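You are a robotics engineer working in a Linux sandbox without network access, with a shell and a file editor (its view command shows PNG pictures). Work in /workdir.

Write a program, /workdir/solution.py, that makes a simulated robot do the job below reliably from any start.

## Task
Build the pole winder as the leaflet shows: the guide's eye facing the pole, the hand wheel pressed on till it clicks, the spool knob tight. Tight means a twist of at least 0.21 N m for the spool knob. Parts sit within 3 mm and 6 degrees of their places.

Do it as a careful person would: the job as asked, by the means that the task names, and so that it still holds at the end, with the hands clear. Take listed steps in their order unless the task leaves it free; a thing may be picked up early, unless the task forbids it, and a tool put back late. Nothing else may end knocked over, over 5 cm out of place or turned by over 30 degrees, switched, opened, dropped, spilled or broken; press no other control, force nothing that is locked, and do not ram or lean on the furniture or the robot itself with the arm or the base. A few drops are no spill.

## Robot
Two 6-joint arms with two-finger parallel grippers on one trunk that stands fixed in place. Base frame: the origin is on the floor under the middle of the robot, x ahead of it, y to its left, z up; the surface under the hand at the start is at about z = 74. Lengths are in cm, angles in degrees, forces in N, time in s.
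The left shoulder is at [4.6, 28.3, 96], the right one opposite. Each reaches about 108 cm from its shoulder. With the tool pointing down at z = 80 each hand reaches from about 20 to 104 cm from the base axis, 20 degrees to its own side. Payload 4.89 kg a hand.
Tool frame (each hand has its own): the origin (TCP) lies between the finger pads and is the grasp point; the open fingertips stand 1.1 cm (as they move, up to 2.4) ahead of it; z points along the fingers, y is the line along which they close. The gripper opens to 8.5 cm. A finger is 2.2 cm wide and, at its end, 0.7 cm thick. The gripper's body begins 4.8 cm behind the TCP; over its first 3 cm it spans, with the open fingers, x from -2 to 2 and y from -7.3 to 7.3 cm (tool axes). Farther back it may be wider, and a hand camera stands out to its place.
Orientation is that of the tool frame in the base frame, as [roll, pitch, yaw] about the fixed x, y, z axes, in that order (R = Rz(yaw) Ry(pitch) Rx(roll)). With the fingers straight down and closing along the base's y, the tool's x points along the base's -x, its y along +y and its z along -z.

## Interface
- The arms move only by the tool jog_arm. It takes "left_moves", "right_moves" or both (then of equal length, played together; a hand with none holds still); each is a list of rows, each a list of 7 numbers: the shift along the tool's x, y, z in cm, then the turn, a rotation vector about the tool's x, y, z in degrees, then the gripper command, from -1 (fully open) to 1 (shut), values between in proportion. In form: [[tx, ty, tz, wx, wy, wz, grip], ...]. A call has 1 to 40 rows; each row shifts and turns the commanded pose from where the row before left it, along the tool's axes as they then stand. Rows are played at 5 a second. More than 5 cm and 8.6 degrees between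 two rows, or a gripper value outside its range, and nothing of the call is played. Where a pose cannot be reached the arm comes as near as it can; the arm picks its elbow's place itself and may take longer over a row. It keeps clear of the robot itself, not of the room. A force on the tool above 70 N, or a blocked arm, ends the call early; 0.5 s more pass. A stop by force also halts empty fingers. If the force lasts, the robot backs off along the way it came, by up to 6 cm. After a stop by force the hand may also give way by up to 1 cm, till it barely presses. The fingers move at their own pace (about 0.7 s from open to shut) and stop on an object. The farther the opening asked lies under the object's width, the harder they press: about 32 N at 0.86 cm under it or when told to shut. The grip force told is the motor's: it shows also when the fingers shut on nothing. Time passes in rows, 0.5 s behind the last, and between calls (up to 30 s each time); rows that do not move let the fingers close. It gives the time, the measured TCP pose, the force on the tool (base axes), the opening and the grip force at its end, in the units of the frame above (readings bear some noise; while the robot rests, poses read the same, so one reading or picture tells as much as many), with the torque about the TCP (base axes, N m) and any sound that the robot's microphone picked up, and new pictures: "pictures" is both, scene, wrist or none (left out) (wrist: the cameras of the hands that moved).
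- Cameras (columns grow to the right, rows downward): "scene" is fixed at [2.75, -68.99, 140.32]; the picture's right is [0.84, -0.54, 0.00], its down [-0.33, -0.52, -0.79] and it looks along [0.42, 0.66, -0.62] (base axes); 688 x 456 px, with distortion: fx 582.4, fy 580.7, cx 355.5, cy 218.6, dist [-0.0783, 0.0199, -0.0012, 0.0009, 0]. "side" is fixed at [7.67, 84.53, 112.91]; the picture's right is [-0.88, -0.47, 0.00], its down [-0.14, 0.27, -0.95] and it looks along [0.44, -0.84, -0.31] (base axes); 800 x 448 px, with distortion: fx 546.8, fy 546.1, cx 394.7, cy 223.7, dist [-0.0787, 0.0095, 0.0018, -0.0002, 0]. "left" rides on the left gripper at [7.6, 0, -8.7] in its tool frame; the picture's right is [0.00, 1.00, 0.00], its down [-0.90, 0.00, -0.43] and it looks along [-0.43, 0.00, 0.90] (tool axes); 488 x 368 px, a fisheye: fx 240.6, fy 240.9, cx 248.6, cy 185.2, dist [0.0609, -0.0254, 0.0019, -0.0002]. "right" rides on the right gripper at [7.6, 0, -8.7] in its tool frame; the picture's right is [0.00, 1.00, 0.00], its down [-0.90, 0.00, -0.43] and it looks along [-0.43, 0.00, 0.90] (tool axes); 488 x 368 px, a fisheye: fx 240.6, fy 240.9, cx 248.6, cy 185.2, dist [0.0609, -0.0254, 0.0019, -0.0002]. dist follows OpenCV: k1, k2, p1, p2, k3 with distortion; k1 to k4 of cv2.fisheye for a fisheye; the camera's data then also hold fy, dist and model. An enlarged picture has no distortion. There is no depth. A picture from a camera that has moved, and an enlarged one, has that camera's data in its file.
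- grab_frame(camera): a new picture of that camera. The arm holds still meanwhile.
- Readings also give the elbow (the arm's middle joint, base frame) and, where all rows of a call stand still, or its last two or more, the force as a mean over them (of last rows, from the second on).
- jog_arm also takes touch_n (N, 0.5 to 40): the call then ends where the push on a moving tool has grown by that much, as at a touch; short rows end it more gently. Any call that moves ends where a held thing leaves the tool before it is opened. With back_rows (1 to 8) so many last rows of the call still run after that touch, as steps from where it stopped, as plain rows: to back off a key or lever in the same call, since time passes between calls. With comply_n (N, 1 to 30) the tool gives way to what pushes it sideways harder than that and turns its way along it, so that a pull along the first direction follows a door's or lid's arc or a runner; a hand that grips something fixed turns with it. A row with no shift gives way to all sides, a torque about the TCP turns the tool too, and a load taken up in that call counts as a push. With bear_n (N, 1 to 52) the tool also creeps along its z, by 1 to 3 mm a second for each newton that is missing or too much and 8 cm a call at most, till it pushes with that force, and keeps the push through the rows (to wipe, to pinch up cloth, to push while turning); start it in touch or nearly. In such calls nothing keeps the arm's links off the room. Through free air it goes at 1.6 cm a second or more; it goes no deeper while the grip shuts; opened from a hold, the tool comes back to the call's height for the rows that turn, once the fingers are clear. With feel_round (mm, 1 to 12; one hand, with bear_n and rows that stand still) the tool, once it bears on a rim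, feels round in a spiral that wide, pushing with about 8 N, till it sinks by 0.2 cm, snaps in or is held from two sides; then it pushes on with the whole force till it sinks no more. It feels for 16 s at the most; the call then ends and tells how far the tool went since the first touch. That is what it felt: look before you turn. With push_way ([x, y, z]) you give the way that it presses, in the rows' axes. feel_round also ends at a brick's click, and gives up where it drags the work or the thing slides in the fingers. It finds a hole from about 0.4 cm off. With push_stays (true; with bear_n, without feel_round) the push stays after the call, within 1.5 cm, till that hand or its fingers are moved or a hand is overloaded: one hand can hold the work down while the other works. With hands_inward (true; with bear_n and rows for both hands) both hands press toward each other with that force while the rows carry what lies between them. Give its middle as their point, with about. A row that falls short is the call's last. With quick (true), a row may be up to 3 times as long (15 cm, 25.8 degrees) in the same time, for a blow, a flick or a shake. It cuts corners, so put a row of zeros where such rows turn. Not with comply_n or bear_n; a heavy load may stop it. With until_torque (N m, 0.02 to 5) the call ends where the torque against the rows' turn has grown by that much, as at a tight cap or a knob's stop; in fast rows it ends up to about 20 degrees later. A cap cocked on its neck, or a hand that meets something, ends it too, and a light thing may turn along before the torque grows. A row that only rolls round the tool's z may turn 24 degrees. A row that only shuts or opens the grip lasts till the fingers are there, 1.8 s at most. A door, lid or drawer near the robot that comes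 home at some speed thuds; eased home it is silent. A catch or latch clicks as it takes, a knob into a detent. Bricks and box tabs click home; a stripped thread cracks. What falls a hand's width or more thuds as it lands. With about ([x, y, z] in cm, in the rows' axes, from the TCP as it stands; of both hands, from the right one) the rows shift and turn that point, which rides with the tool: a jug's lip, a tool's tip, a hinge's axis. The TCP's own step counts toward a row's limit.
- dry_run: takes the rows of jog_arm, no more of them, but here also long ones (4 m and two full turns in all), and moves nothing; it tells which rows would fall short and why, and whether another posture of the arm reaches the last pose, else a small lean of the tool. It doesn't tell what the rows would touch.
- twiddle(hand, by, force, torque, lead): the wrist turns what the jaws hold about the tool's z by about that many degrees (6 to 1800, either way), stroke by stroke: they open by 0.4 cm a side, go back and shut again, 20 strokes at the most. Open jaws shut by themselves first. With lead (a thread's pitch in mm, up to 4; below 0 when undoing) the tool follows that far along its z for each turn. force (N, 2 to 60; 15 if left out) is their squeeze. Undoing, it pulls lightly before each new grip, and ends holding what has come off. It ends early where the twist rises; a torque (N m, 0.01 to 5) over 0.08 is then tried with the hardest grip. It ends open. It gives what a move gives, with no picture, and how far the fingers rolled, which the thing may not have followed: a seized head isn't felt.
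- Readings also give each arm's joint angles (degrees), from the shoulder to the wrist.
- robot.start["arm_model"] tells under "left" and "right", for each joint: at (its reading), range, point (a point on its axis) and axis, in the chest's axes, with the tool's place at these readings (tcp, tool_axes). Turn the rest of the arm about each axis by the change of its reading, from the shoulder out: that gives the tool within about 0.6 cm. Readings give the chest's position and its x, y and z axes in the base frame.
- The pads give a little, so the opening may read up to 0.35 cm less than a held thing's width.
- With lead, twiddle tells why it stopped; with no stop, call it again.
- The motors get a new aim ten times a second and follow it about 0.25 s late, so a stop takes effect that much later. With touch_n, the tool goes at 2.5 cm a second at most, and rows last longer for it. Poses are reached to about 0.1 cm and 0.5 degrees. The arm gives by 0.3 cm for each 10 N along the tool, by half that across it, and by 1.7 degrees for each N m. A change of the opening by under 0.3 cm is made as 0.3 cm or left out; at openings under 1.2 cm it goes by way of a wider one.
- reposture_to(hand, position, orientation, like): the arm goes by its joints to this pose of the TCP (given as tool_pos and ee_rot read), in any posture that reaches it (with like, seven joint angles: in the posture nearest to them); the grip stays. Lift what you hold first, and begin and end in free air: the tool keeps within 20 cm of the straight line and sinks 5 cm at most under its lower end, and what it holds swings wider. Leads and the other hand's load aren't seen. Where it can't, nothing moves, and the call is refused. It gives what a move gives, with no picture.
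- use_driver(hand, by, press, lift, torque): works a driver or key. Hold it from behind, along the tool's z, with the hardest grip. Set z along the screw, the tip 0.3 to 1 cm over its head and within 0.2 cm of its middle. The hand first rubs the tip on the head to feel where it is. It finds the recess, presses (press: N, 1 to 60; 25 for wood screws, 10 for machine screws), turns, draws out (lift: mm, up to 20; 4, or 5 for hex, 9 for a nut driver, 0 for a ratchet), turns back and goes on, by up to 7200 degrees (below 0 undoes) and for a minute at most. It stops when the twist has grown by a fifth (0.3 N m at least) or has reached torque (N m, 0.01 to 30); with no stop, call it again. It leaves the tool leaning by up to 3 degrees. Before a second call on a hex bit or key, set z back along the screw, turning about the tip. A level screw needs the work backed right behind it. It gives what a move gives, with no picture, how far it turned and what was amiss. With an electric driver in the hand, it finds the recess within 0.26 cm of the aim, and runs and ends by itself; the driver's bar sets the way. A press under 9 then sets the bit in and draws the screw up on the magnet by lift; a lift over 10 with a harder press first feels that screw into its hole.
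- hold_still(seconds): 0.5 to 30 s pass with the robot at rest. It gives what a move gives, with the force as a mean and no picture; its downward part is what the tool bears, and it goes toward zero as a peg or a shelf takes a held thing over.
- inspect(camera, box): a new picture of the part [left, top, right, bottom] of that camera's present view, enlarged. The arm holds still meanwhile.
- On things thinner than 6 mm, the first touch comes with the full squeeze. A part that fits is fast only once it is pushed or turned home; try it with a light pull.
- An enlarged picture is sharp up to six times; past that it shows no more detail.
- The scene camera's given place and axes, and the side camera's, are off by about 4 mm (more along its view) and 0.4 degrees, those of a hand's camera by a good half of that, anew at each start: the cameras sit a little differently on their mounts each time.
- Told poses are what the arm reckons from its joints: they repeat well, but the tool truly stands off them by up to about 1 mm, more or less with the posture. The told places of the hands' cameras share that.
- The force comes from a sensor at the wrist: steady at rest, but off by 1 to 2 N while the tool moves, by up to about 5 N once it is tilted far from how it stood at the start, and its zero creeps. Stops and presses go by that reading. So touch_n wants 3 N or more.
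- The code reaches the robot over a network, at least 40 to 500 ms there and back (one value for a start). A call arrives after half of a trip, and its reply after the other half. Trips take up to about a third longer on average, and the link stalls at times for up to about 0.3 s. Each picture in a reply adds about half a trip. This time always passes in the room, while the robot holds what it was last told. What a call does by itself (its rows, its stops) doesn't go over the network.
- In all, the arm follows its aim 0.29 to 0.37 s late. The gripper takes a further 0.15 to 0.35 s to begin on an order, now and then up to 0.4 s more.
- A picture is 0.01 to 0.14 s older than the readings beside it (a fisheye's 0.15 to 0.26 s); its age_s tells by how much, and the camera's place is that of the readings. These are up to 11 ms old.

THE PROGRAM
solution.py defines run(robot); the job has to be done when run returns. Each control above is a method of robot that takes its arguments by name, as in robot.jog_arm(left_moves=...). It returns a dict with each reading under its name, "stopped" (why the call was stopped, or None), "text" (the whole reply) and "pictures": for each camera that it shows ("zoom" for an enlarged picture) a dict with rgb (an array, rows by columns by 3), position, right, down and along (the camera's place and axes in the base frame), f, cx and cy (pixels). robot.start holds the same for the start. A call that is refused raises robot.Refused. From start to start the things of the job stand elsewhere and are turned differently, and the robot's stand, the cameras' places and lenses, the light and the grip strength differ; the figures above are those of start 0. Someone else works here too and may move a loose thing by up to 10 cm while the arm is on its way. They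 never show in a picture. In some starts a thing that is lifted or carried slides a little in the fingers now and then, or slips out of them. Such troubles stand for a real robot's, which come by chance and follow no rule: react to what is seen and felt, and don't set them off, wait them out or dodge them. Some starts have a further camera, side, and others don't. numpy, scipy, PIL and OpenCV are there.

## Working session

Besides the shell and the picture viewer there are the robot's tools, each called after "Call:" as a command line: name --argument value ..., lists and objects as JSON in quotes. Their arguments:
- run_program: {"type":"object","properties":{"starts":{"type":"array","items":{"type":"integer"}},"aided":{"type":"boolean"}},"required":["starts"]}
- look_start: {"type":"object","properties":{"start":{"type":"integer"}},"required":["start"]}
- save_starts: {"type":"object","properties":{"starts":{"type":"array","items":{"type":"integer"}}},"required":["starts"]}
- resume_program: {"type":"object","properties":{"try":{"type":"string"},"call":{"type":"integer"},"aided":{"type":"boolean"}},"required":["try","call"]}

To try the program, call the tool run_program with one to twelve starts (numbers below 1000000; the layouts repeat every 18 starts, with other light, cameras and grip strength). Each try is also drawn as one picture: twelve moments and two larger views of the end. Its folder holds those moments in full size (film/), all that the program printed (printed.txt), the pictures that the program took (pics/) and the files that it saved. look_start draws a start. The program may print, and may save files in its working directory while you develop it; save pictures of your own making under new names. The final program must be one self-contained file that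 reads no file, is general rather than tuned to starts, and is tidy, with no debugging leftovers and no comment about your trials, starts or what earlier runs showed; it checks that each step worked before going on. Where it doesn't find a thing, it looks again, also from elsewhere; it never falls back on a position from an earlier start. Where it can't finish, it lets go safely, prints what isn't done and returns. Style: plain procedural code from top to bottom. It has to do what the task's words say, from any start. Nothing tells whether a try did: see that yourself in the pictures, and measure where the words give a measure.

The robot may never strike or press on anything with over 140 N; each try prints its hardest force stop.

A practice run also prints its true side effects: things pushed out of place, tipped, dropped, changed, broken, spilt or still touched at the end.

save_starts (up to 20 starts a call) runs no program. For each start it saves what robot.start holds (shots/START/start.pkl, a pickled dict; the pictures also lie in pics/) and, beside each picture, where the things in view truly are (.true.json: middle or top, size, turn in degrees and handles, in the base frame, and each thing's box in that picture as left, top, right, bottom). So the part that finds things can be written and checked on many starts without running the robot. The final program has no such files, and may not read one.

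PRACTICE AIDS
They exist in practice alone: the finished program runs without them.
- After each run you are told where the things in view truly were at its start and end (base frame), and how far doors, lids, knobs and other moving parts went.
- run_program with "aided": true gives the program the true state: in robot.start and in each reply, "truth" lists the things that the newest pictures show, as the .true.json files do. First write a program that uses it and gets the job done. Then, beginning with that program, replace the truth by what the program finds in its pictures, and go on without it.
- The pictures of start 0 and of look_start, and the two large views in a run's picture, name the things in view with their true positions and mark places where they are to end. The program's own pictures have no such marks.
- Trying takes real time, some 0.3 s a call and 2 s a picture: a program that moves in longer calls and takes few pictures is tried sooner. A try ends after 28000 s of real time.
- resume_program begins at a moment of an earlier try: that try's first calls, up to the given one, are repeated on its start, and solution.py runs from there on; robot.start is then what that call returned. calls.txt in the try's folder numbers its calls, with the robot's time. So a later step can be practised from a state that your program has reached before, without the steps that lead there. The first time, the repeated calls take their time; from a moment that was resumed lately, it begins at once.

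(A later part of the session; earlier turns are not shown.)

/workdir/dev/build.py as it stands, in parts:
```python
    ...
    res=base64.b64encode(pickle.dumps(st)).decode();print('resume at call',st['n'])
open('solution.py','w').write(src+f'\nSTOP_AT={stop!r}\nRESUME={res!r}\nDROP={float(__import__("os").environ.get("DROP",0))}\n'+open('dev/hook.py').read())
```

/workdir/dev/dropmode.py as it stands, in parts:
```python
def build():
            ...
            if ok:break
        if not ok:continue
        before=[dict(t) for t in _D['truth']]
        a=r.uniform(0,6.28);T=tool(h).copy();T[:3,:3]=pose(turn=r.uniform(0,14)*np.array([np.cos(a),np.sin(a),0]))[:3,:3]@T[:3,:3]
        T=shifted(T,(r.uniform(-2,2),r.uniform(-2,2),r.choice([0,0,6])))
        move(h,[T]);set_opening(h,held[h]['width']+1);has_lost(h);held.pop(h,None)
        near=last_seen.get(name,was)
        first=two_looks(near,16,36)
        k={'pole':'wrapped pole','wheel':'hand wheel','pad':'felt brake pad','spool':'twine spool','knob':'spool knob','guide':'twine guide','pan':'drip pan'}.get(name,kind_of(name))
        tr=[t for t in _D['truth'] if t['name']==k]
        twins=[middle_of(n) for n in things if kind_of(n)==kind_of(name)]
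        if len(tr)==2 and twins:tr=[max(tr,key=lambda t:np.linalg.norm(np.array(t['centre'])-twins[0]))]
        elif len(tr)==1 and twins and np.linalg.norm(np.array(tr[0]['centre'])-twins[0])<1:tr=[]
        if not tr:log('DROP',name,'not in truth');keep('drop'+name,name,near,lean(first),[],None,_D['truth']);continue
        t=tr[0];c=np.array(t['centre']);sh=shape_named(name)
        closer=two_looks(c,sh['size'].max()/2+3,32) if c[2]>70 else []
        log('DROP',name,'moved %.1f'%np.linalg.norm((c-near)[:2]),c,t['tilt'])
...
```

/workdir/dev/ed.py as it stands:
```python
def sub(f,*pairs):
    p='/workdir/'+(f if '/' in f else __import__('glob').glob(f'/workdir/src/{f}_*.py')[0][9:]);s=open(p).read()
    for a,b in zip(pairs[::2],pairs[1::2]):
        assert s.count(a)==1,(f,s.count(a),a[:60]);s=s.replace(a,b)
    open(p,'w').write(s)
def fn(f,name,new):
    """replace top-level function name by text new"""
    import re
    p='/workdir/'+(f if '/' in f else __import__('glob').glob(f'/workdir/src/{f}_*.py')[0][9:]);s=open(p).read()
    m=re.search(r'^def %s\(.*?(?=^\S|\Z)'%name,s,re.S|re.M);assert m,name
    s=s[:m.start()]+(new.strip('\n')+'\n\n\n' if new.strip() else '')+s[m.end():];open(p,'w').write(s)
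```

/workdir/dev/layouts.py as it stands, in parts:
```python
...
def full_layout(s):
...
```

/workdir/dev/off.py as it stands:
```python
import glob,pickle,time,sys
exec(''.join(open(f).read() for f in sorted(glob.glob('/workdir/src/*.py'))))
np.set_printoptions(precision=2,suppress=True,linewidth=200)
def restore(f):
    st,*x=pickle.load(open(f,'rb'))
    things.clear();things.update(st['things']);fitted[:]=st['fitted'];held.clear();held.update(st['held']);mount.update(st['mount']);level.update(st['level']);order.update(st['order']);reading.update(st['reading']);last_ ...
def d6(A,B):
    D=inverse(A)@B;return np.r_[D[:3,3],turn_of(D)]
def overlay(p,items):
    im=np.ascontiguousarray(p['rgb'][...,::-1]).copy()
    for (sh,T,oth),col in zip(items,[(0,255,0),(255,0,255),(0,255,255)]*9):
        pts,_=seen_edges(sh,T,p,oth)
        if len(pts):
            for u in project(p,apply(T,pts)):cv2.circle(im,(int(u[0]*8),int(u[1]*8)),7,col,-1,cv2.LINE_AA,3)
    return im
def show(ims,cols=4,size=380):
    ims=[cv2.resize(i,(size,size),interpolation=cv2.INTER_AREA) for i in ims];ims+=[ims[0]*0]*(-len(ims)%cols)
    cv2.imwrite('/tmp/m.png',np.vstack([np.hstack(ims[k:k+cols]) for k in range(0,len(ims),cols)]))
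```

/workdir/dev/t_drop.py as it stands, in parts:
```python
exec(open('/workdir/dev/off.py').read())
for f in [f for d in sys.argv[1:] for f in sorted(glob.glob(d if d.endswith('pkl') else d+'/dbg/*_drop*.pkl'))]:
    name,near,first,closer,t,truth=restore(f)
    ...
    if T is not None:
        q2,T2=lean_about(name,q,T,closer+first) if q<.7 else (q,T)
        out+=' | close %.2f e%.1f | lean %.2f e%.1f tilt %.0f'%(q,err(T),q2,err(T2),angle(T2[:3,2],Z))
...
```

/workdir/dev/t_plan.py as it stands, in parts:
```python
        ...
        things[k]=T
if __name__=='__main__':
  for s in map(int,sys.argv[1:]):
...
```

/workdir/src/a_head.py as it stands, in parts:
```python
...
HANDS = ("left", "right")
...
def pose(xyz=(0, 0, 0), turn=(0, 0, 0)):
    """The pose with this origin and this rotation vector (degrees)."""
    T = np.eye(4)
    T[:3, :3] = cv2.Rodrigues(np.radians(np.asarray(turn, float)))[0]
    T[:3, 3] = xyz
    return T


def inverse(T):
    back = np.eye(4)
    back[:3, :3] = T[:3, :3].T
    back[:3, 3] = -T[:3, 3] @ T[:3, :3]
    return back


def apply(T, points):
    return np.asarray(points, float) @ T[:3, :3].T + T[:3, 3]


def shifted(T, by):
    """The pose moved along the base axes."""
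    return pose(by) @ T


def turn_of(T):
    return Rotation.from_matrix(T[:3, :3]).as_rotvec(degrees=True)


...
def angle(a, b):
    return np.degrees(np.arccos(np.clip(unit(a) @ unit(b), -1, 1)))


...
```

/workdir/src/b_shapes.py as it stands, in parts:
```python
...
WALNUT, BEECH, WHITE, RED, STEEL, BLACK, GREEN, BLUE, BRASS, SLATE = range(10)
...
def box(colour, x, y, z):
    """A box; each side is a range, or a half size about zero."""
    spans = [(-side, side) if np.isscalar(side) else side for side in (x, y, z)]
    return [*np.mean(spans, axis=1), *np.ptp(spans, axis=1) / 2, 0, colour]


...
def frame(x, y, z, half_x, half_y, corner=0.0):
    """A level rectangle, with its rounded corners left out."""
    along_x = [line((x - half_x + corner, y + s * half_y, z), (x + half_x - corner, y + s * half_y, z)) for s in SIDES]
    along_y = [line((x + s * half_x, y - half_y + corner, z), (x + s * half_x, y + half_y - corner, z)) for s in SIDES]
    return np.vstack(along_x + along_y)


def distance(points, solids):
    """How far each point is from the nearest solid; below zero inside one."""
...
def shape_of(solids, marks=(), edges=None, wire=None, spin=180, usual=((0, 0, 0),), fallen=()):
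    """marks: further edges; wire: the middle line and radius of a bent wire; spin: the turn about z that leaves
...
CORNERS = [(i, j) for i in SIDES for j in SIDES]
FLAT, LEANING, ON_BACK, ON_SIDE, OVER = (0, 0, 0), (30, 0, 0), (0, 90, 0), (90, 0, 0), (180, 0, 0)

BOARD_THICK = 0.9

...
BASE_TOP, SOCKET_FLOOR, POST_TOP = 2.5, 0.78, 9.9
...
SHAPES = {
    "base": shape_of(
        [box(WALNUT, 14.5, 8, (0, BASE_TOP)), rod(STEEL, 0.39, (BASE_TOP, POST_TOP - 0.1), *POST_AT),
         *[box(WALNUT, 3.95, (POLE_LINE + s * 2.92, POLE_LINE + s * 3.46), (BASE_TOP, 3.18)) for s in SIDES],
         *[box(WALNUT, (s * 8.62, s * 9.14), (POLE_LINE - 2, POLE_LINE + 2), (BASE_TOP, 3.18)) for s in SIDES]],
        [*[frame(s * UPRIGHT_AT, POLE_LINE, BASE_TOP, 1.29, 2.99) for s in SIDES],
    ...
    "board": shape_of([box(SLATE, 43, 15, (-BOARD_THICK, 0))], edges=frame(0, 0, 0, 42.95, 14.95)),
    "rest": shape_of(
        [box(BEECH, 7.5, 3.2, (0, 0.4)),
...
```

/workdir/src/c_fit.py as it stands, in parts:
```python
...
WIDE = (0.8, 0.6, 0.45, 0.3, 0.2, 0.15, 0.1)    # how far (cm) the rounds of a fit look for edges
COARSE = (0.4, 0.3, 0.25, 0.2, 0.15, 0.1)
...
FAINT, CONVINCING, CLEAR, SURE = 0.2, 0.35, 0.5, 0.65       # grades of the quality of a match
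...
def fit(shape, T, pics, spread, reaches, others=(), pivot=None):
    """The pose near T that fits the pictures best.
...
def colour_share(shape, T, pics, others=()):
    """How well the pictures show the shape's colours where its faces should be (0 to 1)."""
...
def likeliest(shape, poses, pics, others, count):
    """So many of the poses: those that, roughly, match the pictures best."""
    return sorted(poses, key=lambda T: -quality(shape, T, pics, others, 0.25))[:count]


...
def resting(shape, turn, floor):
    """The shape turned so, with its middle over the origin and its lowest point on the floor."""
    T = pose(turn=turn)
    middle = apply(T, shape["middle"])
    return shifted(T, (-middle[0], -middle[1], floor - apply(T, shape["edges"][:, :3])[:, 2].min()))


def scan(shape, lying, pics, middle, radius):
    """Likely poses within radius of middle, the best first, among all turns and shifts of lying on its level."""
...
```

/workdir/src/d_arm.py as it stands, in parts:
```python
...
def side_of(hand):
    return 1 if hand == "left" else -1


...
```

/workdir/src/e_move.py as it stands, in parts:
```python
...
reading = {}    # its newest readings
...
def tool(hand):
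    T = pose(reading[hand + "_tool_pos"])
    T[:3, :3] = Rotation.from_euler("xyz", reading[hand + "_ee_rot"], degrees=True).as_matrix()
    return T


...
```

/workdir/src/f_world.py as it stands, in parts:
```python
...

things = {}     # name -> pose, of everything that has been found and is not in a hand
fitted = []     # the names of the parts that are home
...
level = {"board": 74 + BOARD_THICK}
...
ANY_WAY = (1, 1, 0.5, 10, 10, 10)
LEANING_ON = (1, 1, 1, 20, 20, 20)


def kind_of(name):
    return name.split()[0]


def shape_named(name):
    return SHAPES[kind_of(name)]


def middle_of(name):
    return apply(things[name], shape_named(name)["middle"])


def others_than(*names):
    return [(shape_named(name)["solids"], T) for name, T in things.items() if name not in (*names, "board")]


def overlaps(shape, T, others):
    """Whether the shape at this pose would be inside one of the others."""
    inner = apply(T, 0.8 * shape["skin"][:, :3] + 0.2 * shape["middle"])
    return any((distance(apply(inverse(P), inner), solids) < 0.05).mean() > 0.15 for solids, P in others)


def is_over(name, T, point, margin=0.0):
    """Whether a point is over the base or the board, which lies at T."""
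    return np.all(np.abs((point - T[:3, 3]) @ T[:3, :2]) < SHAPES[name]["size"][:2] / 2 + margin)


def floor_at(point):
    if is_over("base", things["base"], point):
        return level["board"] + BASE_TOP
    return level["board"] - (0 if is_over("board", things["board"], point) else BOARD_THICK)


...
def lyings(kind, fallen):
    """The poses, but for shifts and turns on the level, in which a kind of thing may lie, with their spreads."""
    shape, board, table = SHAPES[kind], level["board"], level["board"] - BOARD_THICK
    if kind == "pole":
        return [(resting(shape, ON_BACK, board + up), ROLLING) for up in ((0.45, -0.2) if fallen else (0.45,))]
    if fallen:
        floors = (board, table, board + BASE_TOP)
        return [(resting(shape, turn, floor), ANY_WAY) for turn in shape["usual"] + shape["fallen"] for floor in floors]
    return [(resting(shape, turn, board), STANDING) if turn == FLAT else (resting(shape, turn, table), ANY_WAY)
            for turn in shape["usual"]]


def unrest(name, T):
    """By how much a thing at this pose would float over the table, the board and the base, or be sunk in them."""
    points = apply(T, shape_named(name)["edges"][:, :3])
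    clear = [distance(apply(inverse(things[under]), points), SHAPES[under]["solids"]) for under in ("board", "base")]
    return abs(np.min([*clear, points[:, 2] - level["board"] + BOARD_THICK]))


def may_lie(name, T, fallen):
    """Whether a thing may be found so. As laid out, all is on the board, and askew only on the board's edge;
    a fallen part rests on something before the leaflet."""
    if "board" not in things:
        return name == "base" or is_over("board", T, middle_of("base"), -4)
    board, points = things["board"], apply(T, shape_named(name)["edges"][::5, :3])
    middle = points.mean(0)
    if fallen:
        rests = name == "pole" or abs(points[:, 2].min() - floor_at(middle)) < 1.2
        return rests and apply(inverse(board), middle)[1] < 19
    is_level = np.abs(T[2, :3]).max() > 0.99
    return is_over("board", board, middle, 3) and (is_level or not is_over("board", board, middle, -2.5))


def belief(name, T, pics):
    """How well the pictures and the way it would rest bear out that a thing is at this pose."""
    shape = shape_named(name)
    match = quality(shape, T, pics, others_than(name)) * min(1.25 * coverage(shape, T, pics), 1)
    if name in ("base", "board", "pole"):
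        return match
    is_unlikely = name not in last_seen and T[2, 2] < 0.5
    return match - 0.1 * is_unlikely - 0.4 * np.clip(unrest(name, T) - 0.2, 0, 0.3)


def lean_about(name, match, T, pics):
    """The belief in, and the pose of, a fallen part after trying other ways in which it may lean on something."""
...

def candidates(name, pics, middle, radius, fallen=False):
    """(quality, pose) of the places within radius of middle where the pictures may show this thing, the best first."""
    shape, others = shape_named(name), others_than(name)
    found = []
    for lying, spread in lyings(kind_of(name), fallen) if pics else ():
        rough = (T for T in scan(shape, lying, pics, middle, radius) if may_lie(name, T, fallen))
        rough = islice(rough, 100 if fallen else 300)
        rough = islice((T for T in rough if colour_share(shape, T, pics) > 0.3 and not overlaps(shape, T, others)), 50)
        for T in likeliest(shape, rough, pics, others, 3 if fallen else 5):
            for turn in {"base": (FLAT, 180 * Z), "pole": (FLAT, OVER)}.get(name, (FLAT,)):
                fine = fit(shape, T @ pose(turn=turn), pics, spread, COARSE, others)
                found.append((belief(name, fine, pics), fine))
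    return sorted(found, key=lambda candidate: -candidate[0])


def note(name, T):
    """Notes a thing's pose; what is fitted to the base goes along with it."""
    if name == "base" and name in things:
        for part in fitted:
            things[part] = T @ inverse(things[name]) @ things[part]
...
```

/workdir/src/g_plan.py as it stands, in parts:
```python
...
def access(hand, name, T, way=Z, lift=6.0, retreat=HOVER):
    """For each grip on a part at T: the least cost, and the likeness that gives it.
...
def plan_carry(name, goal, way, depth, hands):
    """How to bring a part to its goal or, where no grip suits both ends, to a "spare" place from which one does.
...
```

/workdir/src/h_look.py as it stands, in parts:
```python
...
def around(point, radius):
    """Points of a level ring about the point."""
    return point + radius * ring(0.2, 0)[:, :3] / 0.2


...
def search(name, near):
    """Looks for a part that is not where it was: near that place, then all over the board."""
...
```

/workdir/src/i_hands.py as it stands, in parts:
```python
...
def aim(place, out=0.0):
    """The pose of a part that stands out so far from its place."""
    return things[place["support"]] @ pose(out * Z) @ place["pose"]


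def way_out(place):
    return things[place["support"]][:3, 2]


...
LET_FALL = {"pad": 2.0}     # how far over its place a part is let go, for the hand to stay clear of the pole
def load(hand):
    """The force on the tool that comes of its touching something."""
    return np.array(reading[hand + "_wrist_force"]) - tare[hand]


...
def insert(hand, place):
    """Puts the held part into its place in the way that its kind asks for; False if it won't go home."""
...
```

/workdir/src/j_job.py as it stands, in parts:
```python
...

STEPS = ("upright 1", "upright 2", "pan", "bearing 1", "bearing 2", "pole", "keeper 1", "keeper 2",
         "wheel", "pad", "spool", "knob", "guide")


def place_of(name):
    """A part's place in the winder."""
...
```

```bash
sleep 75; cat /tmp/d1.txt /tmp/d2.txt | wc -l; cat /tmp/d1.txt /tmp/d2.txt | grep -vE "rank 0 .*close 0\.[7-9]. e0\.[0-3]" | cut -c3-
```

```text
94
8 076 upright2 tilt 87 rank 0 q 0.38/0.35 | close 0.42 e1.9 | lean 0.42 e1.9 tilt 92 23s
8 149 pole tilt 90 rank 0 q 0.63/0.19 | close 0.63 e0.1 | lean 0.63 e0.1 tilt 90 8s
8 234 guide tilt 90 rank 0 q 0.71/0.45 | close 0.82 e0.9 | lean 0.82 e0.9 tilt 89 10s
0 076 upright2 tilt 90 rank 0 q 0.38/0.33 | close 0.28 e1.4 | lean 0.73 e0.1 tilt 90 29s
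0 125 bearing2 tilt 21 rank 0 q 0.34/0.33 | close 0.50 e2.2 | lean 0.50 e2.2 tilt 91 17s
0 220 bearing1 tilt 0 rank 1 q 0.62/0.63 | close 0.89 e0.1 | lean 0.89 e0.1 tilt 1 14s
0 258 guide tilt 82 rank 0 q 0.68/0.48 | close 0.68 e0.9 | lean 0.80 e0.9 tilt 82 15s
0 296 pole tilt 90 rank 0 q 0.68/0.15 | close 0.65 e0.1 | lean 0.65 e0.1 tilt 90 9s
1 077 upright2 tilt 83 rank 2 q 0.26/0.34 | close 0.28 e1.7 | lean 0.28 e1.7 tilt 91 25s
art111/dbg/147_dropknob.pkl gone
1 291 guide tilt 66 rank 0 q 0.45/0.44 | close 0.47 e1.8 | lean 0.78 e1.0 tilt 66 18s
3 157 knob tilt 180 rank 0 q 0.76/0.23 | close 0.85 e0.4 | lean 0.85 e0.4 tilt 179 6s
3 195 pole tilt 90 rank 0 q 0.70/0.15 | close 0.67 e0.1 | lean 0.67 e0.1 tilt 90 7s
3 252 guide tilt 90 rank 0 q 0.78/0.33 | close 0.87 e0.9 | lean 0.87 e0.9 tilt 90 10s
5 058 upright1 tilt 72 rank 0 q 0.42/0.33 | close 0.53 e0.9 | lean 0.66 e0.1 tilt 72 24s
5 134 guide tilt 0 rank 0 q 0.73/0.32 | close 0.84 e0.9 | lean 0.84 e0.9 tilt 0 10s
5 172 pole tilt 90 rank 0 q 0.67/0.13 | close 0.67 e0.2 | lean 0.67 e0.2 tilt 90 7s
5 191 bearing2 tilt 90 rank 0 q 0.72/0.32 | close 0.68 e0.0 | lean 0.68 e0.0 tilt 88 17s
8 057 upright2 tilt 70 rank 2 q 0.35/0.38 | close 0.39 e1.1 | lean 0.68 e0.2 tilt 70 22s
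8 095 pole tilt 90 rank 0 q 0.67/0.14 | close 0.64 e0.2 | lean 0.64 e0.2 tilt 90 8s
8 209 guide tilt 0 rank 0 q 0.71/0.38 | close 0.82 e1.0 | lean 0.82 e1.0 tilt 1 9s
art118/dbg/243_dropspool.pkl gone
1 077 upright1 tilt 90 rank 5 q 0.21/0.31 | close 0.26 e0.8 | lean 0.26 e0.8 tilt 89 21s
1 191 pole tilt 90 rank 0 q 0.69/0.18 | close 0.69 e0.1 | lean 0.69 e0.1 tilt 90 9s
1 248 guide tilt 70 rank 0 q 0.58/0.56 | close 0.62 e1.5 | lean 0.81 e0.8 tilt 69 15s
4 061 upright1 tilt 90 rank 1 q 0.73/0.79 | close 0.79 e0.2 | lean 0.79 e0.2 tilt 89 13s
4 080 upright2 tilt 96 rank -1 q 0.00/0.36 | close 0.31 e3.6 | lean 0.31 e3.6 tilt 94 16s
4 099 guide tilt 0 rank 0 q 0.75/0.39 | close 0.88 e0.9 | lean 0.88 e0.9 tilt 0 10s
4 118 pole tilt 90 rank 0 q 0.67/0.14 | close 0.67 e0.2 | lean 0.67 e0.2 tilt 90 7s
```

```bash
cd /workdir && export OMP_NUM_THREADS=1 && cat > /tmp/a.py <<'E'
exec(open('dev/off.py').read())
ims=[]
for s,n in [(108,76),(111,77),(121,77),(124,80),(110,125),(124,61)]:
    f=glob.glob(f'runs/023_start{s}/dbg/{n:03d}_drop*.pkl')[0]
    name,near,first,closer,t,truth=restore(f);things.pop(name,None);q,T=pickle.load(open(f[:-4]+'.fit','rb'))
    for p in closer[:2]:
        ims.append(overlay(p,[(shape_named(name),T,[])]+[x for n,P in things.items() if n not in('board','base') for x in [(shape_named(n),P,[]),(shape_named(n),P,[]),(SHAPES['knob'],np.eye(4),[])]]))
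show(ims,4,300)
E
python /tmp/a.py
```

```text
(no output)
```

View /tmp/m.png

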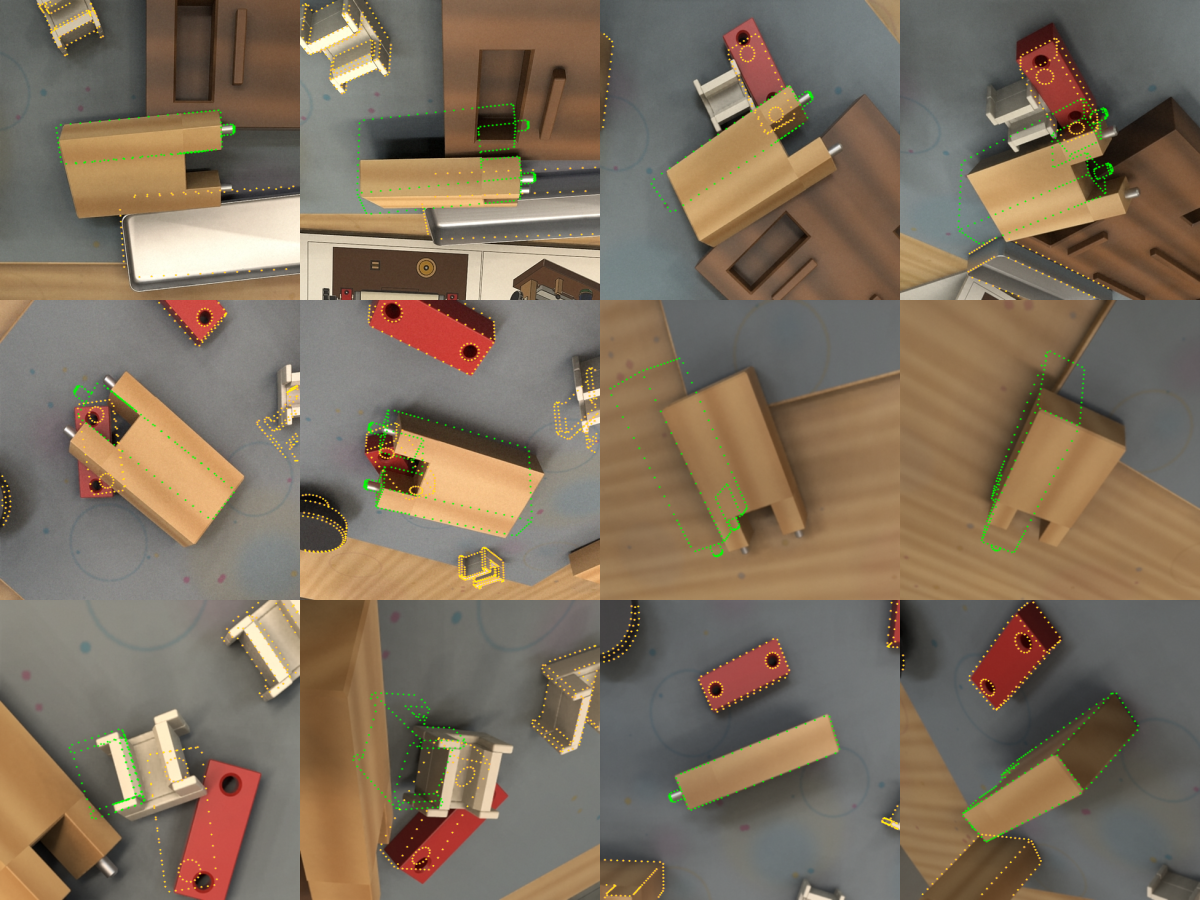

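```bash
cd /workdir && export OMP_NUM_THREADS=1 && cat > /tmp/e.py <<'E'
import sys;sys.path.insert(0,'dev')
from ed import *
fn('f','lean_about','''
def leaning_candidates(name, pics, spot):
    """(belief, pose) of the ways in which the pictures may show a part near the spot, however it leans."""
    shape, others = shape_named(name), others_than(name)
    rough = []
    for tilt, floor in product(np.arange(0, 181, 22.5), {floor_at(point) for point in around(spot, 3)} | {level["board"]}):
        for swing in np.linspace(0, shape["spin"], int(shape["spin"] * np.sin(np.radians(tilt)) / 22) + 1, False):
            lying = resting(shape, turn_of(pose(turn=tilt * X) @ pose(turn=swing * Z)), floor)
            rough += islice(scan(shape, lying, pics, spot, 1 + shape["size"].max() / 4), 5)
    fits = [fit(shape, T, pics, LEANING_ON, WIDE, others) for T in likeliest(shape, rough, pics, others, 40)]
    return [(belief(name, T, pics), T) for T in fits]
''')
s=open('src/h_look.py').read();import re
m=re.search(r'def around.*?\n\n\n',s,re.S);open('src/h_look.py','w').write(s.replace(m[0],''))
sub('f','def floor_at(',m[0]+'def floor_at(')
sub('dev/t_drop.py',"q2,T2=lean_about(name,q,T,closer+first) if q<.7 else (q,T)","q2,T2=max(leaning_candidates(name,closer+first,mid(seen[rank][1]) if rank>=0 else c)+[(q,T)],key=lambda c:c[0]) if q<.7 else (q,T)")
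E
python /tmp/e.py; g(){ for x in "$@"; do ls runs/023_start${x%/*}/dbg/${x#*/}_drop*.pkl; done; }
(python dev/t_drop.py $(g 108/076 111/077 110/076 110/258 111/291 115/191) > /tmp/d1.txt 2>&1 &) ; python dev/t_drop.py $(g 121/077 124/080 110/125 115/058 118/057 121/248) > /tmp/d2.txt 2>&1; sleep 20; cat /tmp/d?.txt
```

```text
108 076 upright2 tilt 87 rank 0 q 0.38/0.35 | close 0.42 e1.9 | lean 0.76 e0.1 tilt 87 72s
111 077 upright2 tilt 83 rank 2 q 0.26/0.34 | close 0.28 e1.7 | lean 0.71 e0.0 tilt 83 87s
110 076 upright2 tilt 90 rank 0 q 0.38/0.33 | close 0.28 e1.4 | lean 0.73 e0.1 tilt 90 95s
110 258 guide tilt 82 rank 0 q 0.68/0.48 | close 0.68 e0.9 | lean 0.80 e0.9 tilt 82 41s
111 291 guide tilt 66 rank 0 q 0.45/0.44 | close 0.47 e1.8 | lean 0.78 e1.0 tilt 66 38s
121 077 upright1 tilt 90 rank 5 q 0.21/0.31 | close 0.26 e0.8 | lean 0.71 e0.0 tilt 90 47s
124 080 upright2 tilt 96 rank -1 q 0.00/0.36 | close 0.31 e3.6 | lean 0.72 e0.1 tilt 96 73s
110 125 bearing2 tilt 21 rank 0 q 0.34/0.33 | close 0.50 e2.2 | lean 0.70 e0.2 tilt 21 49s
115 058 upright1 tilt 72 rank 0 q 0.42/0.33 | close 0.53 e0.9 | lean 0.67 e0.1 tilt 72 65s
118 057 upright2 tilt 70 rank 2 q 0.35/0.38 | close 0.39 e1.1 | lean 0.69 e0.2 tilt 70 61s
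121 248 guide tilt 70 rank 0 q 0.58/0.56 | close 0.62 e1.5 | lean 0.81 e0.8 tilt 70 36s
```

```bash
cd /workdir && export OMP_NUM_THREADS=1 && cat > /tmp/e.py <<'E'
import sys;sys.path.insert(0,'dev')
from ed import *
fn('f','leaning_candidates','''
def rough_poses(name, lying, pics, middle, radius, fallen):
    """Shifts and turns of lying at which the pictures show something of the thing's outline and colour."""
    shape, others = shape_named(name), others_than(name)
    rough = islice((T for T in scan(shape, lying, pics, middle, radius) if may_lie(name, T, fallen)), 100 if fallen else 300)
    return (T for T in rough if colour_share(shape, T, pics) > 0.3 and not overlaps(shape, T, others))


def leanings(kind, floors):
    """The poses, but for shifts and turns on the level, in which a fallen part may lean on something."""
    shape = SHAPES[kind]
    return [resting(shape, turn_of(pose(turn=tilt * X) @ pose(turn=swing * Z)), floor)
            for tilt, floor in product(np.arange(0, 181, 22.5), floors)
            for swing in np.linspace(0, shape["spin"], int(shape["spin"] * np.sin(np.radians(tilt)) / 22) + 1, False)]
''')
fn('f','candidates','''
def candidates(name, pics, middle, radius, fallen=False):
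    """(belief, pose) of the places within radius of middle where the pictures may show this thing, the best first."""
    shape, others = shape_named(name), others_than(name)
    fits = []
    for lying, spread in lyings(kind_of(name), fallen) if pics else ():
        rough = islice(rough_poses(name, lying, pics, middle, radius, fallen), 50)
        fits += [fit(shape, T @ pose(turn=turn), pics, spread, COARSE, others)
                 for T in likeliest(shape, rough, pics, others, 3 if fallen else 5)
                 for turn in {"base": (FLAT, 180 * Z), "pole": (FLAT, OVER)}.get(name, (FLAT,))]
    found = [(belief(name, T, pics), T) for T in fits]
    if pics and fallen and radius < 25 and name != "pole" and all(match < SURE for match, _ in found):
        floors = {level["board"], min(floor_at(point) for point in around(middle, radius))}
        rough = [T for lying in leanings(kind_of(name), floors)
                 for T in islice(rough_poses(name, lying, pics, middle, radius, fallen), 5)]
        fits = [fit(shape, T, pics, LEANING_ON, WIDE, others) for T in likeliest(shape, rough, pics, others, 40)]
        found += [(belief(name, T, pics), T) for T in fits]
    return sorted(found, key=lambda candidate: -candidate[0])
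''')
sub('dev/t_drop.py',"max(leaning_candidates(name,closer+first,mid(seen[rank][1]) if rank>=0 else c)+[(q,T)],key=lambda c:c[0]) if q<.7 else (q,T)","q,T")
E
python /tmp/e.py; g(){ for x in "$@"; do ls runs/023_start${x%/*}/dbg/${x#*/}_drop*.pkl; done; }
(python dev/t_drop.py $(g 108/076 111/077 110/076 110/258 111/291 115/191) > /tmp/d1.txt 2>&1 &) ; timeout 560 python dev/t_drop.py $(g 121/077 124/080 110/125 115/058 118/057 121/248) > /tmp/d2.txt 2>&1; sleep 10; cat /tmp/d?.txt
```

```text
108 076 upright2 tilt 87 rank 0 q 0.72/0.41 | close 0.80 e0.1 | lean 0.80 e0.1 tilt 87 155s
111 077 upright2 tilt 83 rank 0 q 0.47/0.34 | close 0.52 e0.2 | lean 0.52 e0.2 tilt 85 166s
110 076 upright2 tilt 90 rank 0 q 0.67/0.33 | close 0.81 e0.1 | lean 0.81 e0.1 tilt 90 124s
110 258 guide tilt 82 rank 0 q 0.68/0.48 | close 0.68 e0.9 | lean 0.68 e0.9 tilt 85 10s
111 291 guide tilt 66 rank 0 q 0.69/0.44 | close 0.89 e0.9 | lean 0.89 e0.9 tilt 66 67s
115 191 bearing2 tilt 90 rank 0 q 0.72/0.32 | close 0.68 e0.0 | lean 0.68 e0.0 tilt 88 12s
121 077 upright1 tilt 90 rank 0 q 0.69/0.37 | close 0.77 e0.0 | lean 0.77 e0.0 tilt 90 157s
124 080 upright2 tilt 96 rank 9 q 0.20/0.38 | close 0.39 e2.3 | lean 0.39 e2.3 tilt 96 169s
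110 125 bearing2 tilt 21 rank 0 q 0.60/0.33 | close 0.81 e0.2 | lean 0.81 e0.2 tilt 21 86s
115 058 upright1 tilt 72 rank 0 q 0.64/0.33 | close 0.61 e0.2 | lean 0.61 e0.2 tilt 72 84s
```

```bash
cd /workdir && export OMP_NUM_THREADS=1 && sed -i 's/return rests and apply(inverse(board), middle)\[1\] < 19/x, y, _ = apply(inverse(board), middle)\n        return rests and y < (21 if abs(x) < 32 else 35)/' src/f_world.py && cat > dev/t_dplan.py <<'E'
exec(open('/workdir/dev/off.py').read())
K={'pole':'wrapped pole','wheel':'hand wheel','pad':'felt brake pad','spool':'twine spool','knob':'spool knob','guide':'twine guide','pan':'drip pan'}
def settool(h,T,w=8.5):
    reading[h+'_tool_pos']=T[:3,3];reading[h+'_ee_rot']=Rotation.from_matrix(T[:3,:3]).as_euler('xyz',degrees=True);reading[h+'_width']=w
def setup(f):
    name,near,first,closer,t,truth=restore(f)
    if t is None or not closer:return None
    q,T=pickle.load(open(f[:-4]+'.fit','rb'));things[name]=T
    for h in HANDS:settool(h,pose((44,side_of(h)*43,112),180*Y))
    for n in STEPS[:STEPS.index(name)]:things[n]=aim(place_of(n))
    for n in STEPS[STEPS.index(name)+1:]:
        tr=[x for x in truth if x['name']==K.get(n,kind_of(n)) and x['centre']!=t['centre']]
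        if n not in things or not tr or n=='pole':continue
        x=min(tr,key=lambda x:np.linalg.norm(x['centre']-middle_of(n)))
        if .5<np.linalg.norm((x['centre']-middle_of(n))[:2])<8 and x['tilt']<25:
            things[n]=pose((*x['centre'][:2],level['board']),x['yaw']*Z)
    return name,t,closer
if __name__=='__main__':
  for f in [f for d in sys.argv[1:] for f in sorted(glob.glob(d if d.endswith('pkl') else d+'/dbg/*_drop*.pkl'))]:
    s=setup(f)
    if not s:continue
    name,t,_=s;t0=time.time();T=things[name]
    pl=place_of(name);G=aim(pl,LET_FALL.get(name,0));way=way_out(pl)
    hands=HANDS if name!='wheel' else ['left' if np.cross(G[:3,3],way)[2]>0 else 'right']
    out='%s tilt %d at %s:'%(f[14:-4].replace('/dbg/',' ').replace('_drop',' '),t['tilt'],apply(inverse(things['board']),middle_of(name)).round(0))
    for k in range(4):
        p=plan_carry(name,G,way,pl['depth'],hands)
        if not p:out+=' NONE takes %s'%[int(np.isfinite(access(h,name,things[name])[0]).sum()) for h in HANDS];break
        things[name]=p.get('spare',G);out+=' %s%.0f'%(p['hand'][0].upper(),p['cost'])
        if 'spare' not in p:break
    print(out,'%.0fs'%(time.time()-t0),flush=True)
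E
g(){ for x in "$@"; do ls runs/023_start${x%/*}/dbg/${x#*/}_drop*.pkl; done; }
(python dev/t_drop.py $(g 124/080) > /tmp/d0.txt; python dev/t_dplan.py runs/023_start1{15,18,21,24} > /tmp/d1.txt 2>&1 &) & timeout 560 python dev/t_dplan.py runs/023_start1{08,10,11,13}  > /tmp/d2.txt 2>&1; wait; sleep 100; cat /tmp/d0.txt; cat /tmp/d1.txt /tmp/d2.txt | wc -l;  cat /tmp/d1.txt /tmp/d2.txt | grep -vE ": [LR][0-5] [0-9]+s"
```

```text
124 080 upright2 tilt 96 rank 0 q 0.65/0.37 | close 0.77 e0.1 | lean 0.77 e0.1 tilt 96 13s
92
115 115 wheel tilt 180 at [53.  2.  1.]: R11 2s
115 191 bearing2 tilt 90 at [23. -2.  2.]: R6 R5 26s
115 229 knob tilt 180 at [-34.   7.   1.]: L20 L7 L2 80s
115 248 keeper1 tilt 0 at [19. -4.  1.]: R6 L2 10s
115 267 bearing1 tilt 0 at [32. -0.  1.]: L8 1s
118 262 keeper2 tilt 90 at [27.  1.  1.]: R7 R6 26s
121 058 upright2 tilt 92 at [31. 17.  1.]: NONE takes [0, 0] 1s
121 077 upright1 tilt 90 at [29. -3.  2.]: R7 1s
121 248 guide tilt 70 at [-18.  -1.   2.]: L10 R9 43s
124 061 upright1 tilt 90 at [31.  3.  3.]: R8 1s
124 080 upright2 tilt 96 at [40. 19.  1.]: NONE takes [0, 0] 1s
124 156 keeper2 tilt 0 at [32. -4.  1.]: R4 L2 9s
124 175 wheel tilt 180 at [ 32. -11.   1.]: R8 L1 33s
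124 194 pan tilt 0 at [3. 9. 1.]: NONE takes [0, 0] 1s
124 213 bearing2 tilt 0 at [27. 12.  1.]: R2 L1 6s
108 057 upright1 tilt 90 at [28.  6.  3.]: R12 R5 19s
108 076 upright2 tilt 87 at [14.  8.  2.]: NONE takes [0, 0] 1s
108 234 guide tilt 90 at [-27.  -3.   1.]: L8 L1 13s
108 272 knob tilt 180 at [-43.  -2.   1.]: L17 L7 L2 89s
110 057 upright1 tilt 96 at [46. -1.  1.]: R7 R6 25s
110 076 upright2 tilt 90 at [15.  1.  3.]: NONE takes [0, 0] 1s
110 201 keeper2 tilt 0 at [21. -6.  1.]: R4 L2 7s
110 258 guide tilt 82 at [-22.   3.   1.]: L8 L0 9s
110 277 wheel tilt 46 at [ 41. -11.   2.]: R3 L2 24s
111 077 upright2 tilt 83 at [16. -2.  3.]: NONE takes [0, 0] 1s
111 096 upright1 tilt 90 at [23.  9.  3.]: R7 L1 10s
111 272 bearing1 tilt 0 at [29.  5.  1.]: L6 1s
111 291 guide tilt 66 at [-18.  -1.   2.]: NONE takes [0, 0] 1s
113 062 upright1 tilt 96 at [23. 18.  1.]: NONE takes [0, 0] 1s
113 081 upright2 tilt 90 at [38. 10.  3.]: R6 R4 26s
113 157 knob tilt 180 at [-32.   3.   0.]: NONE takes [0, 0] 4s
113 214 bearing1 tilt 0 at [35.  3.  1.]: R2 L1 6s
113 252 guide tilt 90 at [-18.  -3.   1.]: L20 L8 L0 33s
```

```bash
cd /workdir && export OMP_NUM_THREADS=1 && cat > /tmp/a.py <<'E'
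exec(open('dev/t_plan.py').read().split("if __name__")[0])
for s in range(18):
    load(s);L=[t for t in full_layout(s) if 'leaflet' in t['name']]
    if not L:print(s,'-');continue
    t=L[0];P=pose(t['centre'],t['yaw']*Z);c=apply(inverse(things['board']),apply(P,[(i*21,j*9.65,0) for i,j in CORNERS]))
    c=c[np.argsort(c[:,1])][:2];print(s,t['size'],c[:,:2].ravel())
E
python /tmp/a.py; cat > /tmp/a.py <<'E'
exec(open('dev/t_dplan.py').read().split("if __name__")[0])
ims=[]
for s,n in [(113,157),(111,291),(124,194),(110,76),(113,62),(121,58)]:
    f=glob.glob(f'runs/023_start{s}/dbg/{n:03d}_drop*.pkl')[0]
    name,t,closer=setup(f);print(name,middle_of(name),t['centre'],things[name][2,:3],unrest(name,things[name]),level)
    for p in closer[:2]:
        ims.append(overlay(p,[(shape_named(name),things[name],[])]))
show(ims,4,300)
E
python /tmp/a.py
```

```text
0 [42.0, 19.3, 26.5] [ 24.2  16.3 -17.3  22.9]
1 [42.0, 19.3, 26.5] [  7.2  18.8 -34.2  26.1]
2 [42.0, 19.3, 26.5] [-14.5  21.1  27.4  24. ]
3 [42.0, 19.3, 26.5] [  9.3  17.2 -31.5  27.4]
4 [42.0, 19.3, 26.5] [ 24.2  17.6 -16.1  29.2]
5 [42.0, 19.3, 26.5] [-27.3  17.3  14.   24.6]
6 -
7 [42.0, 19.3, 26.5] [-11.6  22.5  30.4  24.7]
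8 [42.0, 19.3, 26.5] [-16.3  22.4  25.6  26.1]
9 [42.0, 19.3, 26.5] [ 25.5  21.7 -16.4  24.6]
10 [42.0, 19.3, 26.5] [ 19.8  20.9 -22.1  23.8]
11 [42.0, 19.3, 26.5] [-19.5  22.8  22.4  24.3]
12 [42.0, 19.3, 26.5] [  8.7  17.2 -32.8  23.8]
13 [42.0, 19.3, 26.5] [33.8 20.5 -8.1 22.7]
14 [42.0, 19.3, 26.5] [-26.5  17.9  15.4  20.8]
15 [42.0, 19.3, 26.5] [-24.6  18.7  16.4  27.4]
16 [42.0, 19.3, 26.5] [  7.8  19.  -34.   23.4]
17 [42.0, 19.3, 26.5] [-16.3  18.9  23.9  31.2]
knob [43.07 38.36 75.33] [43.1, 38.3, 75.7] [ 0.   -0.02 -1.  ] 0.3721164622206544 {'board': np.float64(74.95904797580606)}
guide [91.19 15.08 76.98] [90.5, 14.6, 77.4] [ 0.91 -0.03  0.41] 0.05266847913854633 {'board': np.float64(74.93822489441499)}
pan [48.95  7.27 75.78] [48.9, 7.3, 75.9] [0.   0.02 1.  ] 0.28841776439091404 {'board': np.float64(75.00223253247641)}
upright 2 [ 51.61 -13.6   77.82] [51.6, -13.7, 77.8] [ 0.61  0.79 -0.  ] 0.12546319998206457 {'board': np.float64(75.04473328435026)}
upright 1 [ 57.01 -16.69  75.8 ] [57.2, -16.7, 75.7] [-0.99 -0.04 -0.11] 0.020716352338888577 {'board': np.float64(74.95904797580606)}
upright 2 [ 71.85 -28.77  75.58] [71.9, -28.7, 75.7] [-0.99  0.14 -0.03] 0.08248223246030761 {'board': np.float64(74.886164328363)}
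```

View /tmp/m.png

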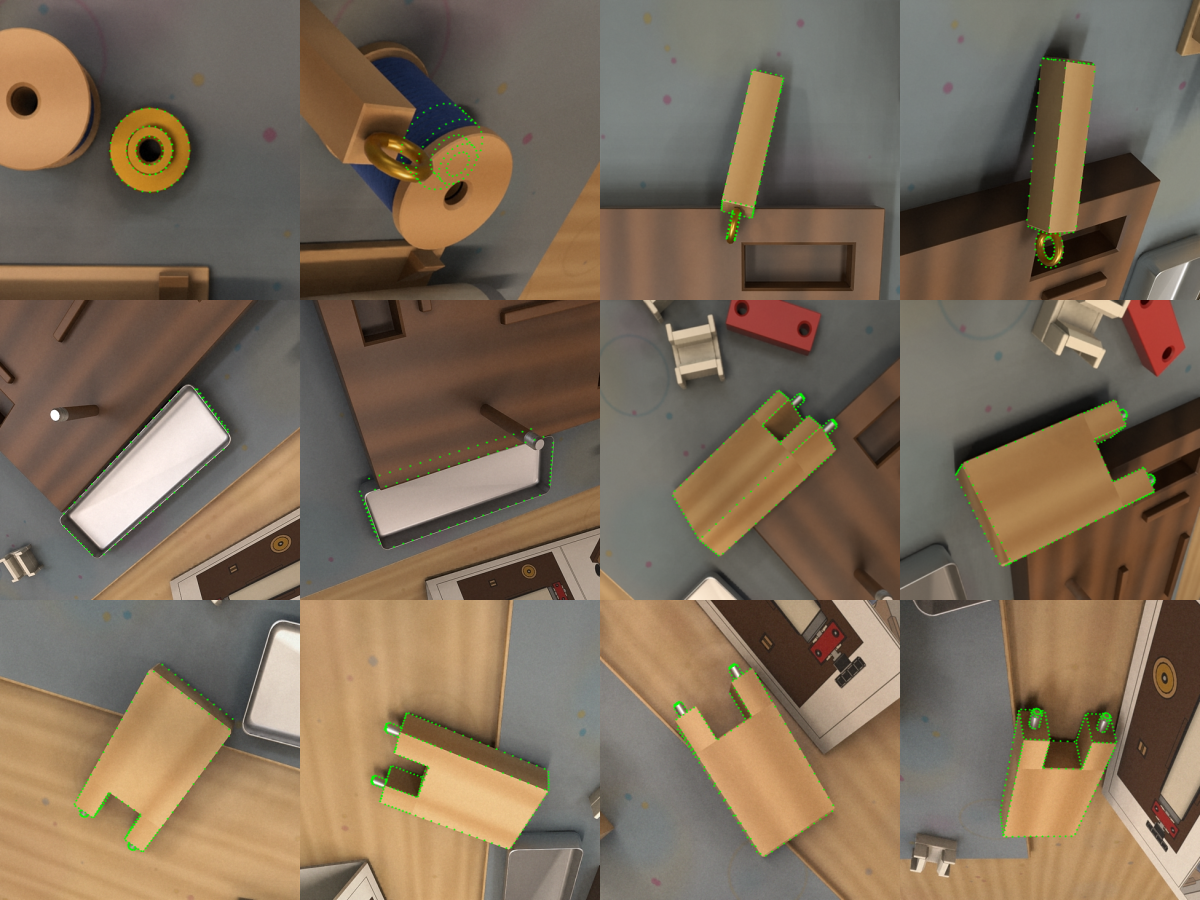

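```bash
cd /workdir && export OMP_NUM_THREADS=1 && cat > /tmp/e.py <<'E'
import sys;sys.path.insert(0,'dev')
from ed import *
fn('f','unrest','''
def afloat(name, T):
    """By how much a part at this pose would float over the table, the board and the base; below zero if sunk."""
    points = apply(T, shape_named(name)["edges"][:, :3])
    clear = [distance(apply(inverse(things[under]), points), SHAPES[under]["solids"]) for under in ("board", "base")]
    return np.min([*clear, points[:, 2] - level["board"] + BOARD_THICK])


def settled(name, T, pics):
    """The pose fitted anew at the height at which the part would rest, if it is not far off that."""
    for _ in range(2):
        if name in PARTS and name != "pole" and 0.08 < abs(afloat(name, T)) < 0.6:
            T = fit(shape_named(name), shifted(T, -afloat(name, T) * Z), pics, RESTING, COARSE, others_than(name))
    return T
''')
sub('f','0.4 * np.clip(unrest(name, T) - 0.2, 0, 0.3)','0.4 * np.clip(abs(afloat(name, T)) - 0.2, 0, 0.3)',
 'LEANING_ON = (1, 1, 1, 20, 20, 20)','LEANING_ON = (1, 1, 1, 20, 20, 20)\nRESTING = (1, 1, 0.01, 3, 3, 10)',
 'if name in ("base", "board", "pole"):\n        return match','if name not in PARTS or name == "pole":\n        return match',
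 'things = {} ','''PARTS = ("upright 1", "upright 2", "pan", "bearing 1", "bearing 2", "pole", "keeper 1", "keeper 2",
         "wheel", "pad", "spool", "knob", "guide")      # in the order of the leaflet

things = {} ''',
 '''    if "board" not in things:
        return name == "base" or is_over("board", T, middle_of("base"), -4)
''','''    if "board" not in things:
        return name == "base" or is_over("board", T, middle_of("base"), -4)
    if name == "leaflet":
        return angle(T[:3, 1] * [1, 1, 0], things["board"][:3, 1]) < 30
''',
 '''    if fallen:
        floors = (board, table, board + BASE_TOP)''','''    if kind == "leaflet":
        return [(resting(shape, LEAFLET_LEAN * X, table), (1, 1, 0.1, 1, 1, 5))]
    if fallen:
        floors = (board, table, board + BASE_TOP)''')
sub('j','''STEPS = ("upright 1", "upright 2", "pan", "bearing 1", "bearing 2", "pole", "keeper 1", "keeper 2",
         "wheel", "pad", "spool", "knob", "guide")


''','')
for f in ('src/j_job.py','dev/hook.py','dev/t_plan.py','dev/t_fallen.py','dev/t_dplan.py','dev/dropmode.py'):
    s=open(f).read();open(f,'w').write(s.replace('STEPS','PARTS'))
sub('b','BOARD_THICK = 0.9','BOARD_THICK, LEAFLET_LEAN = 0.9, 63','''    "rest": shape_of(''','''    "leaflet": shape_of([box(WHITE, 21, 14.85, (-0.3, 0))], edges=frame(0, 0, 0, 21, 14.85)),
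    "rest": shape_of(''')
E
python /tmp/e.py; cat > /tmp/a.py <<'E'
exec(open('dev/off.py').read())
ims=[]
for s,n in [(113,62),(121,58),(124,80),(108,76)]:
    f=glob.glob(f'runs/023_start{s}/dbg/{n:03d}_drop*.pkl')[0]
    name,near,first,closer,t,truth=restore(f);pics=first
    for g in glob.glob(f'runs/023_start{s}/dbg/*_drop*.pkl'):
        if 'pole' in g or 'pan' in g:pics=pics+pickle.load(open(g,'rb'))[3]
    t0=time.time();c=candidates('leaflet',pics,apply(things['board'],(0,29,0)),14)
    print([(round(q,2),apply(T,(0,0,0)).round(1)) for q,T in c[:2]],[(x['centre'],x['yaw']) for x in truth if 'leaflet' in x['name']],time.time()-t0)
    if c:
      for p in pics[:4]:ims.append(overlay(p,[(SHAPES['leaflet'],c[0][1],[])]))
show(ims,4,300)
E
python /tmp/a.py
```

```text
[(np.float64(0.33), array([68.7, 13.9, 87.2])), (np.float64(0.29), array([77. ,  9. , 87.2]))] [] 1.0134923458099365
[(np.float64(0.46), array([ 83.7, -11.2,  87.4]))] [([86.0, -11.1, 87.3], -92.0)] 0.7667078971862793
[] [] 1.058619737625122
[] [([80.0, -7.2, 87.3], -96.0)] 0.8559446334838867
```

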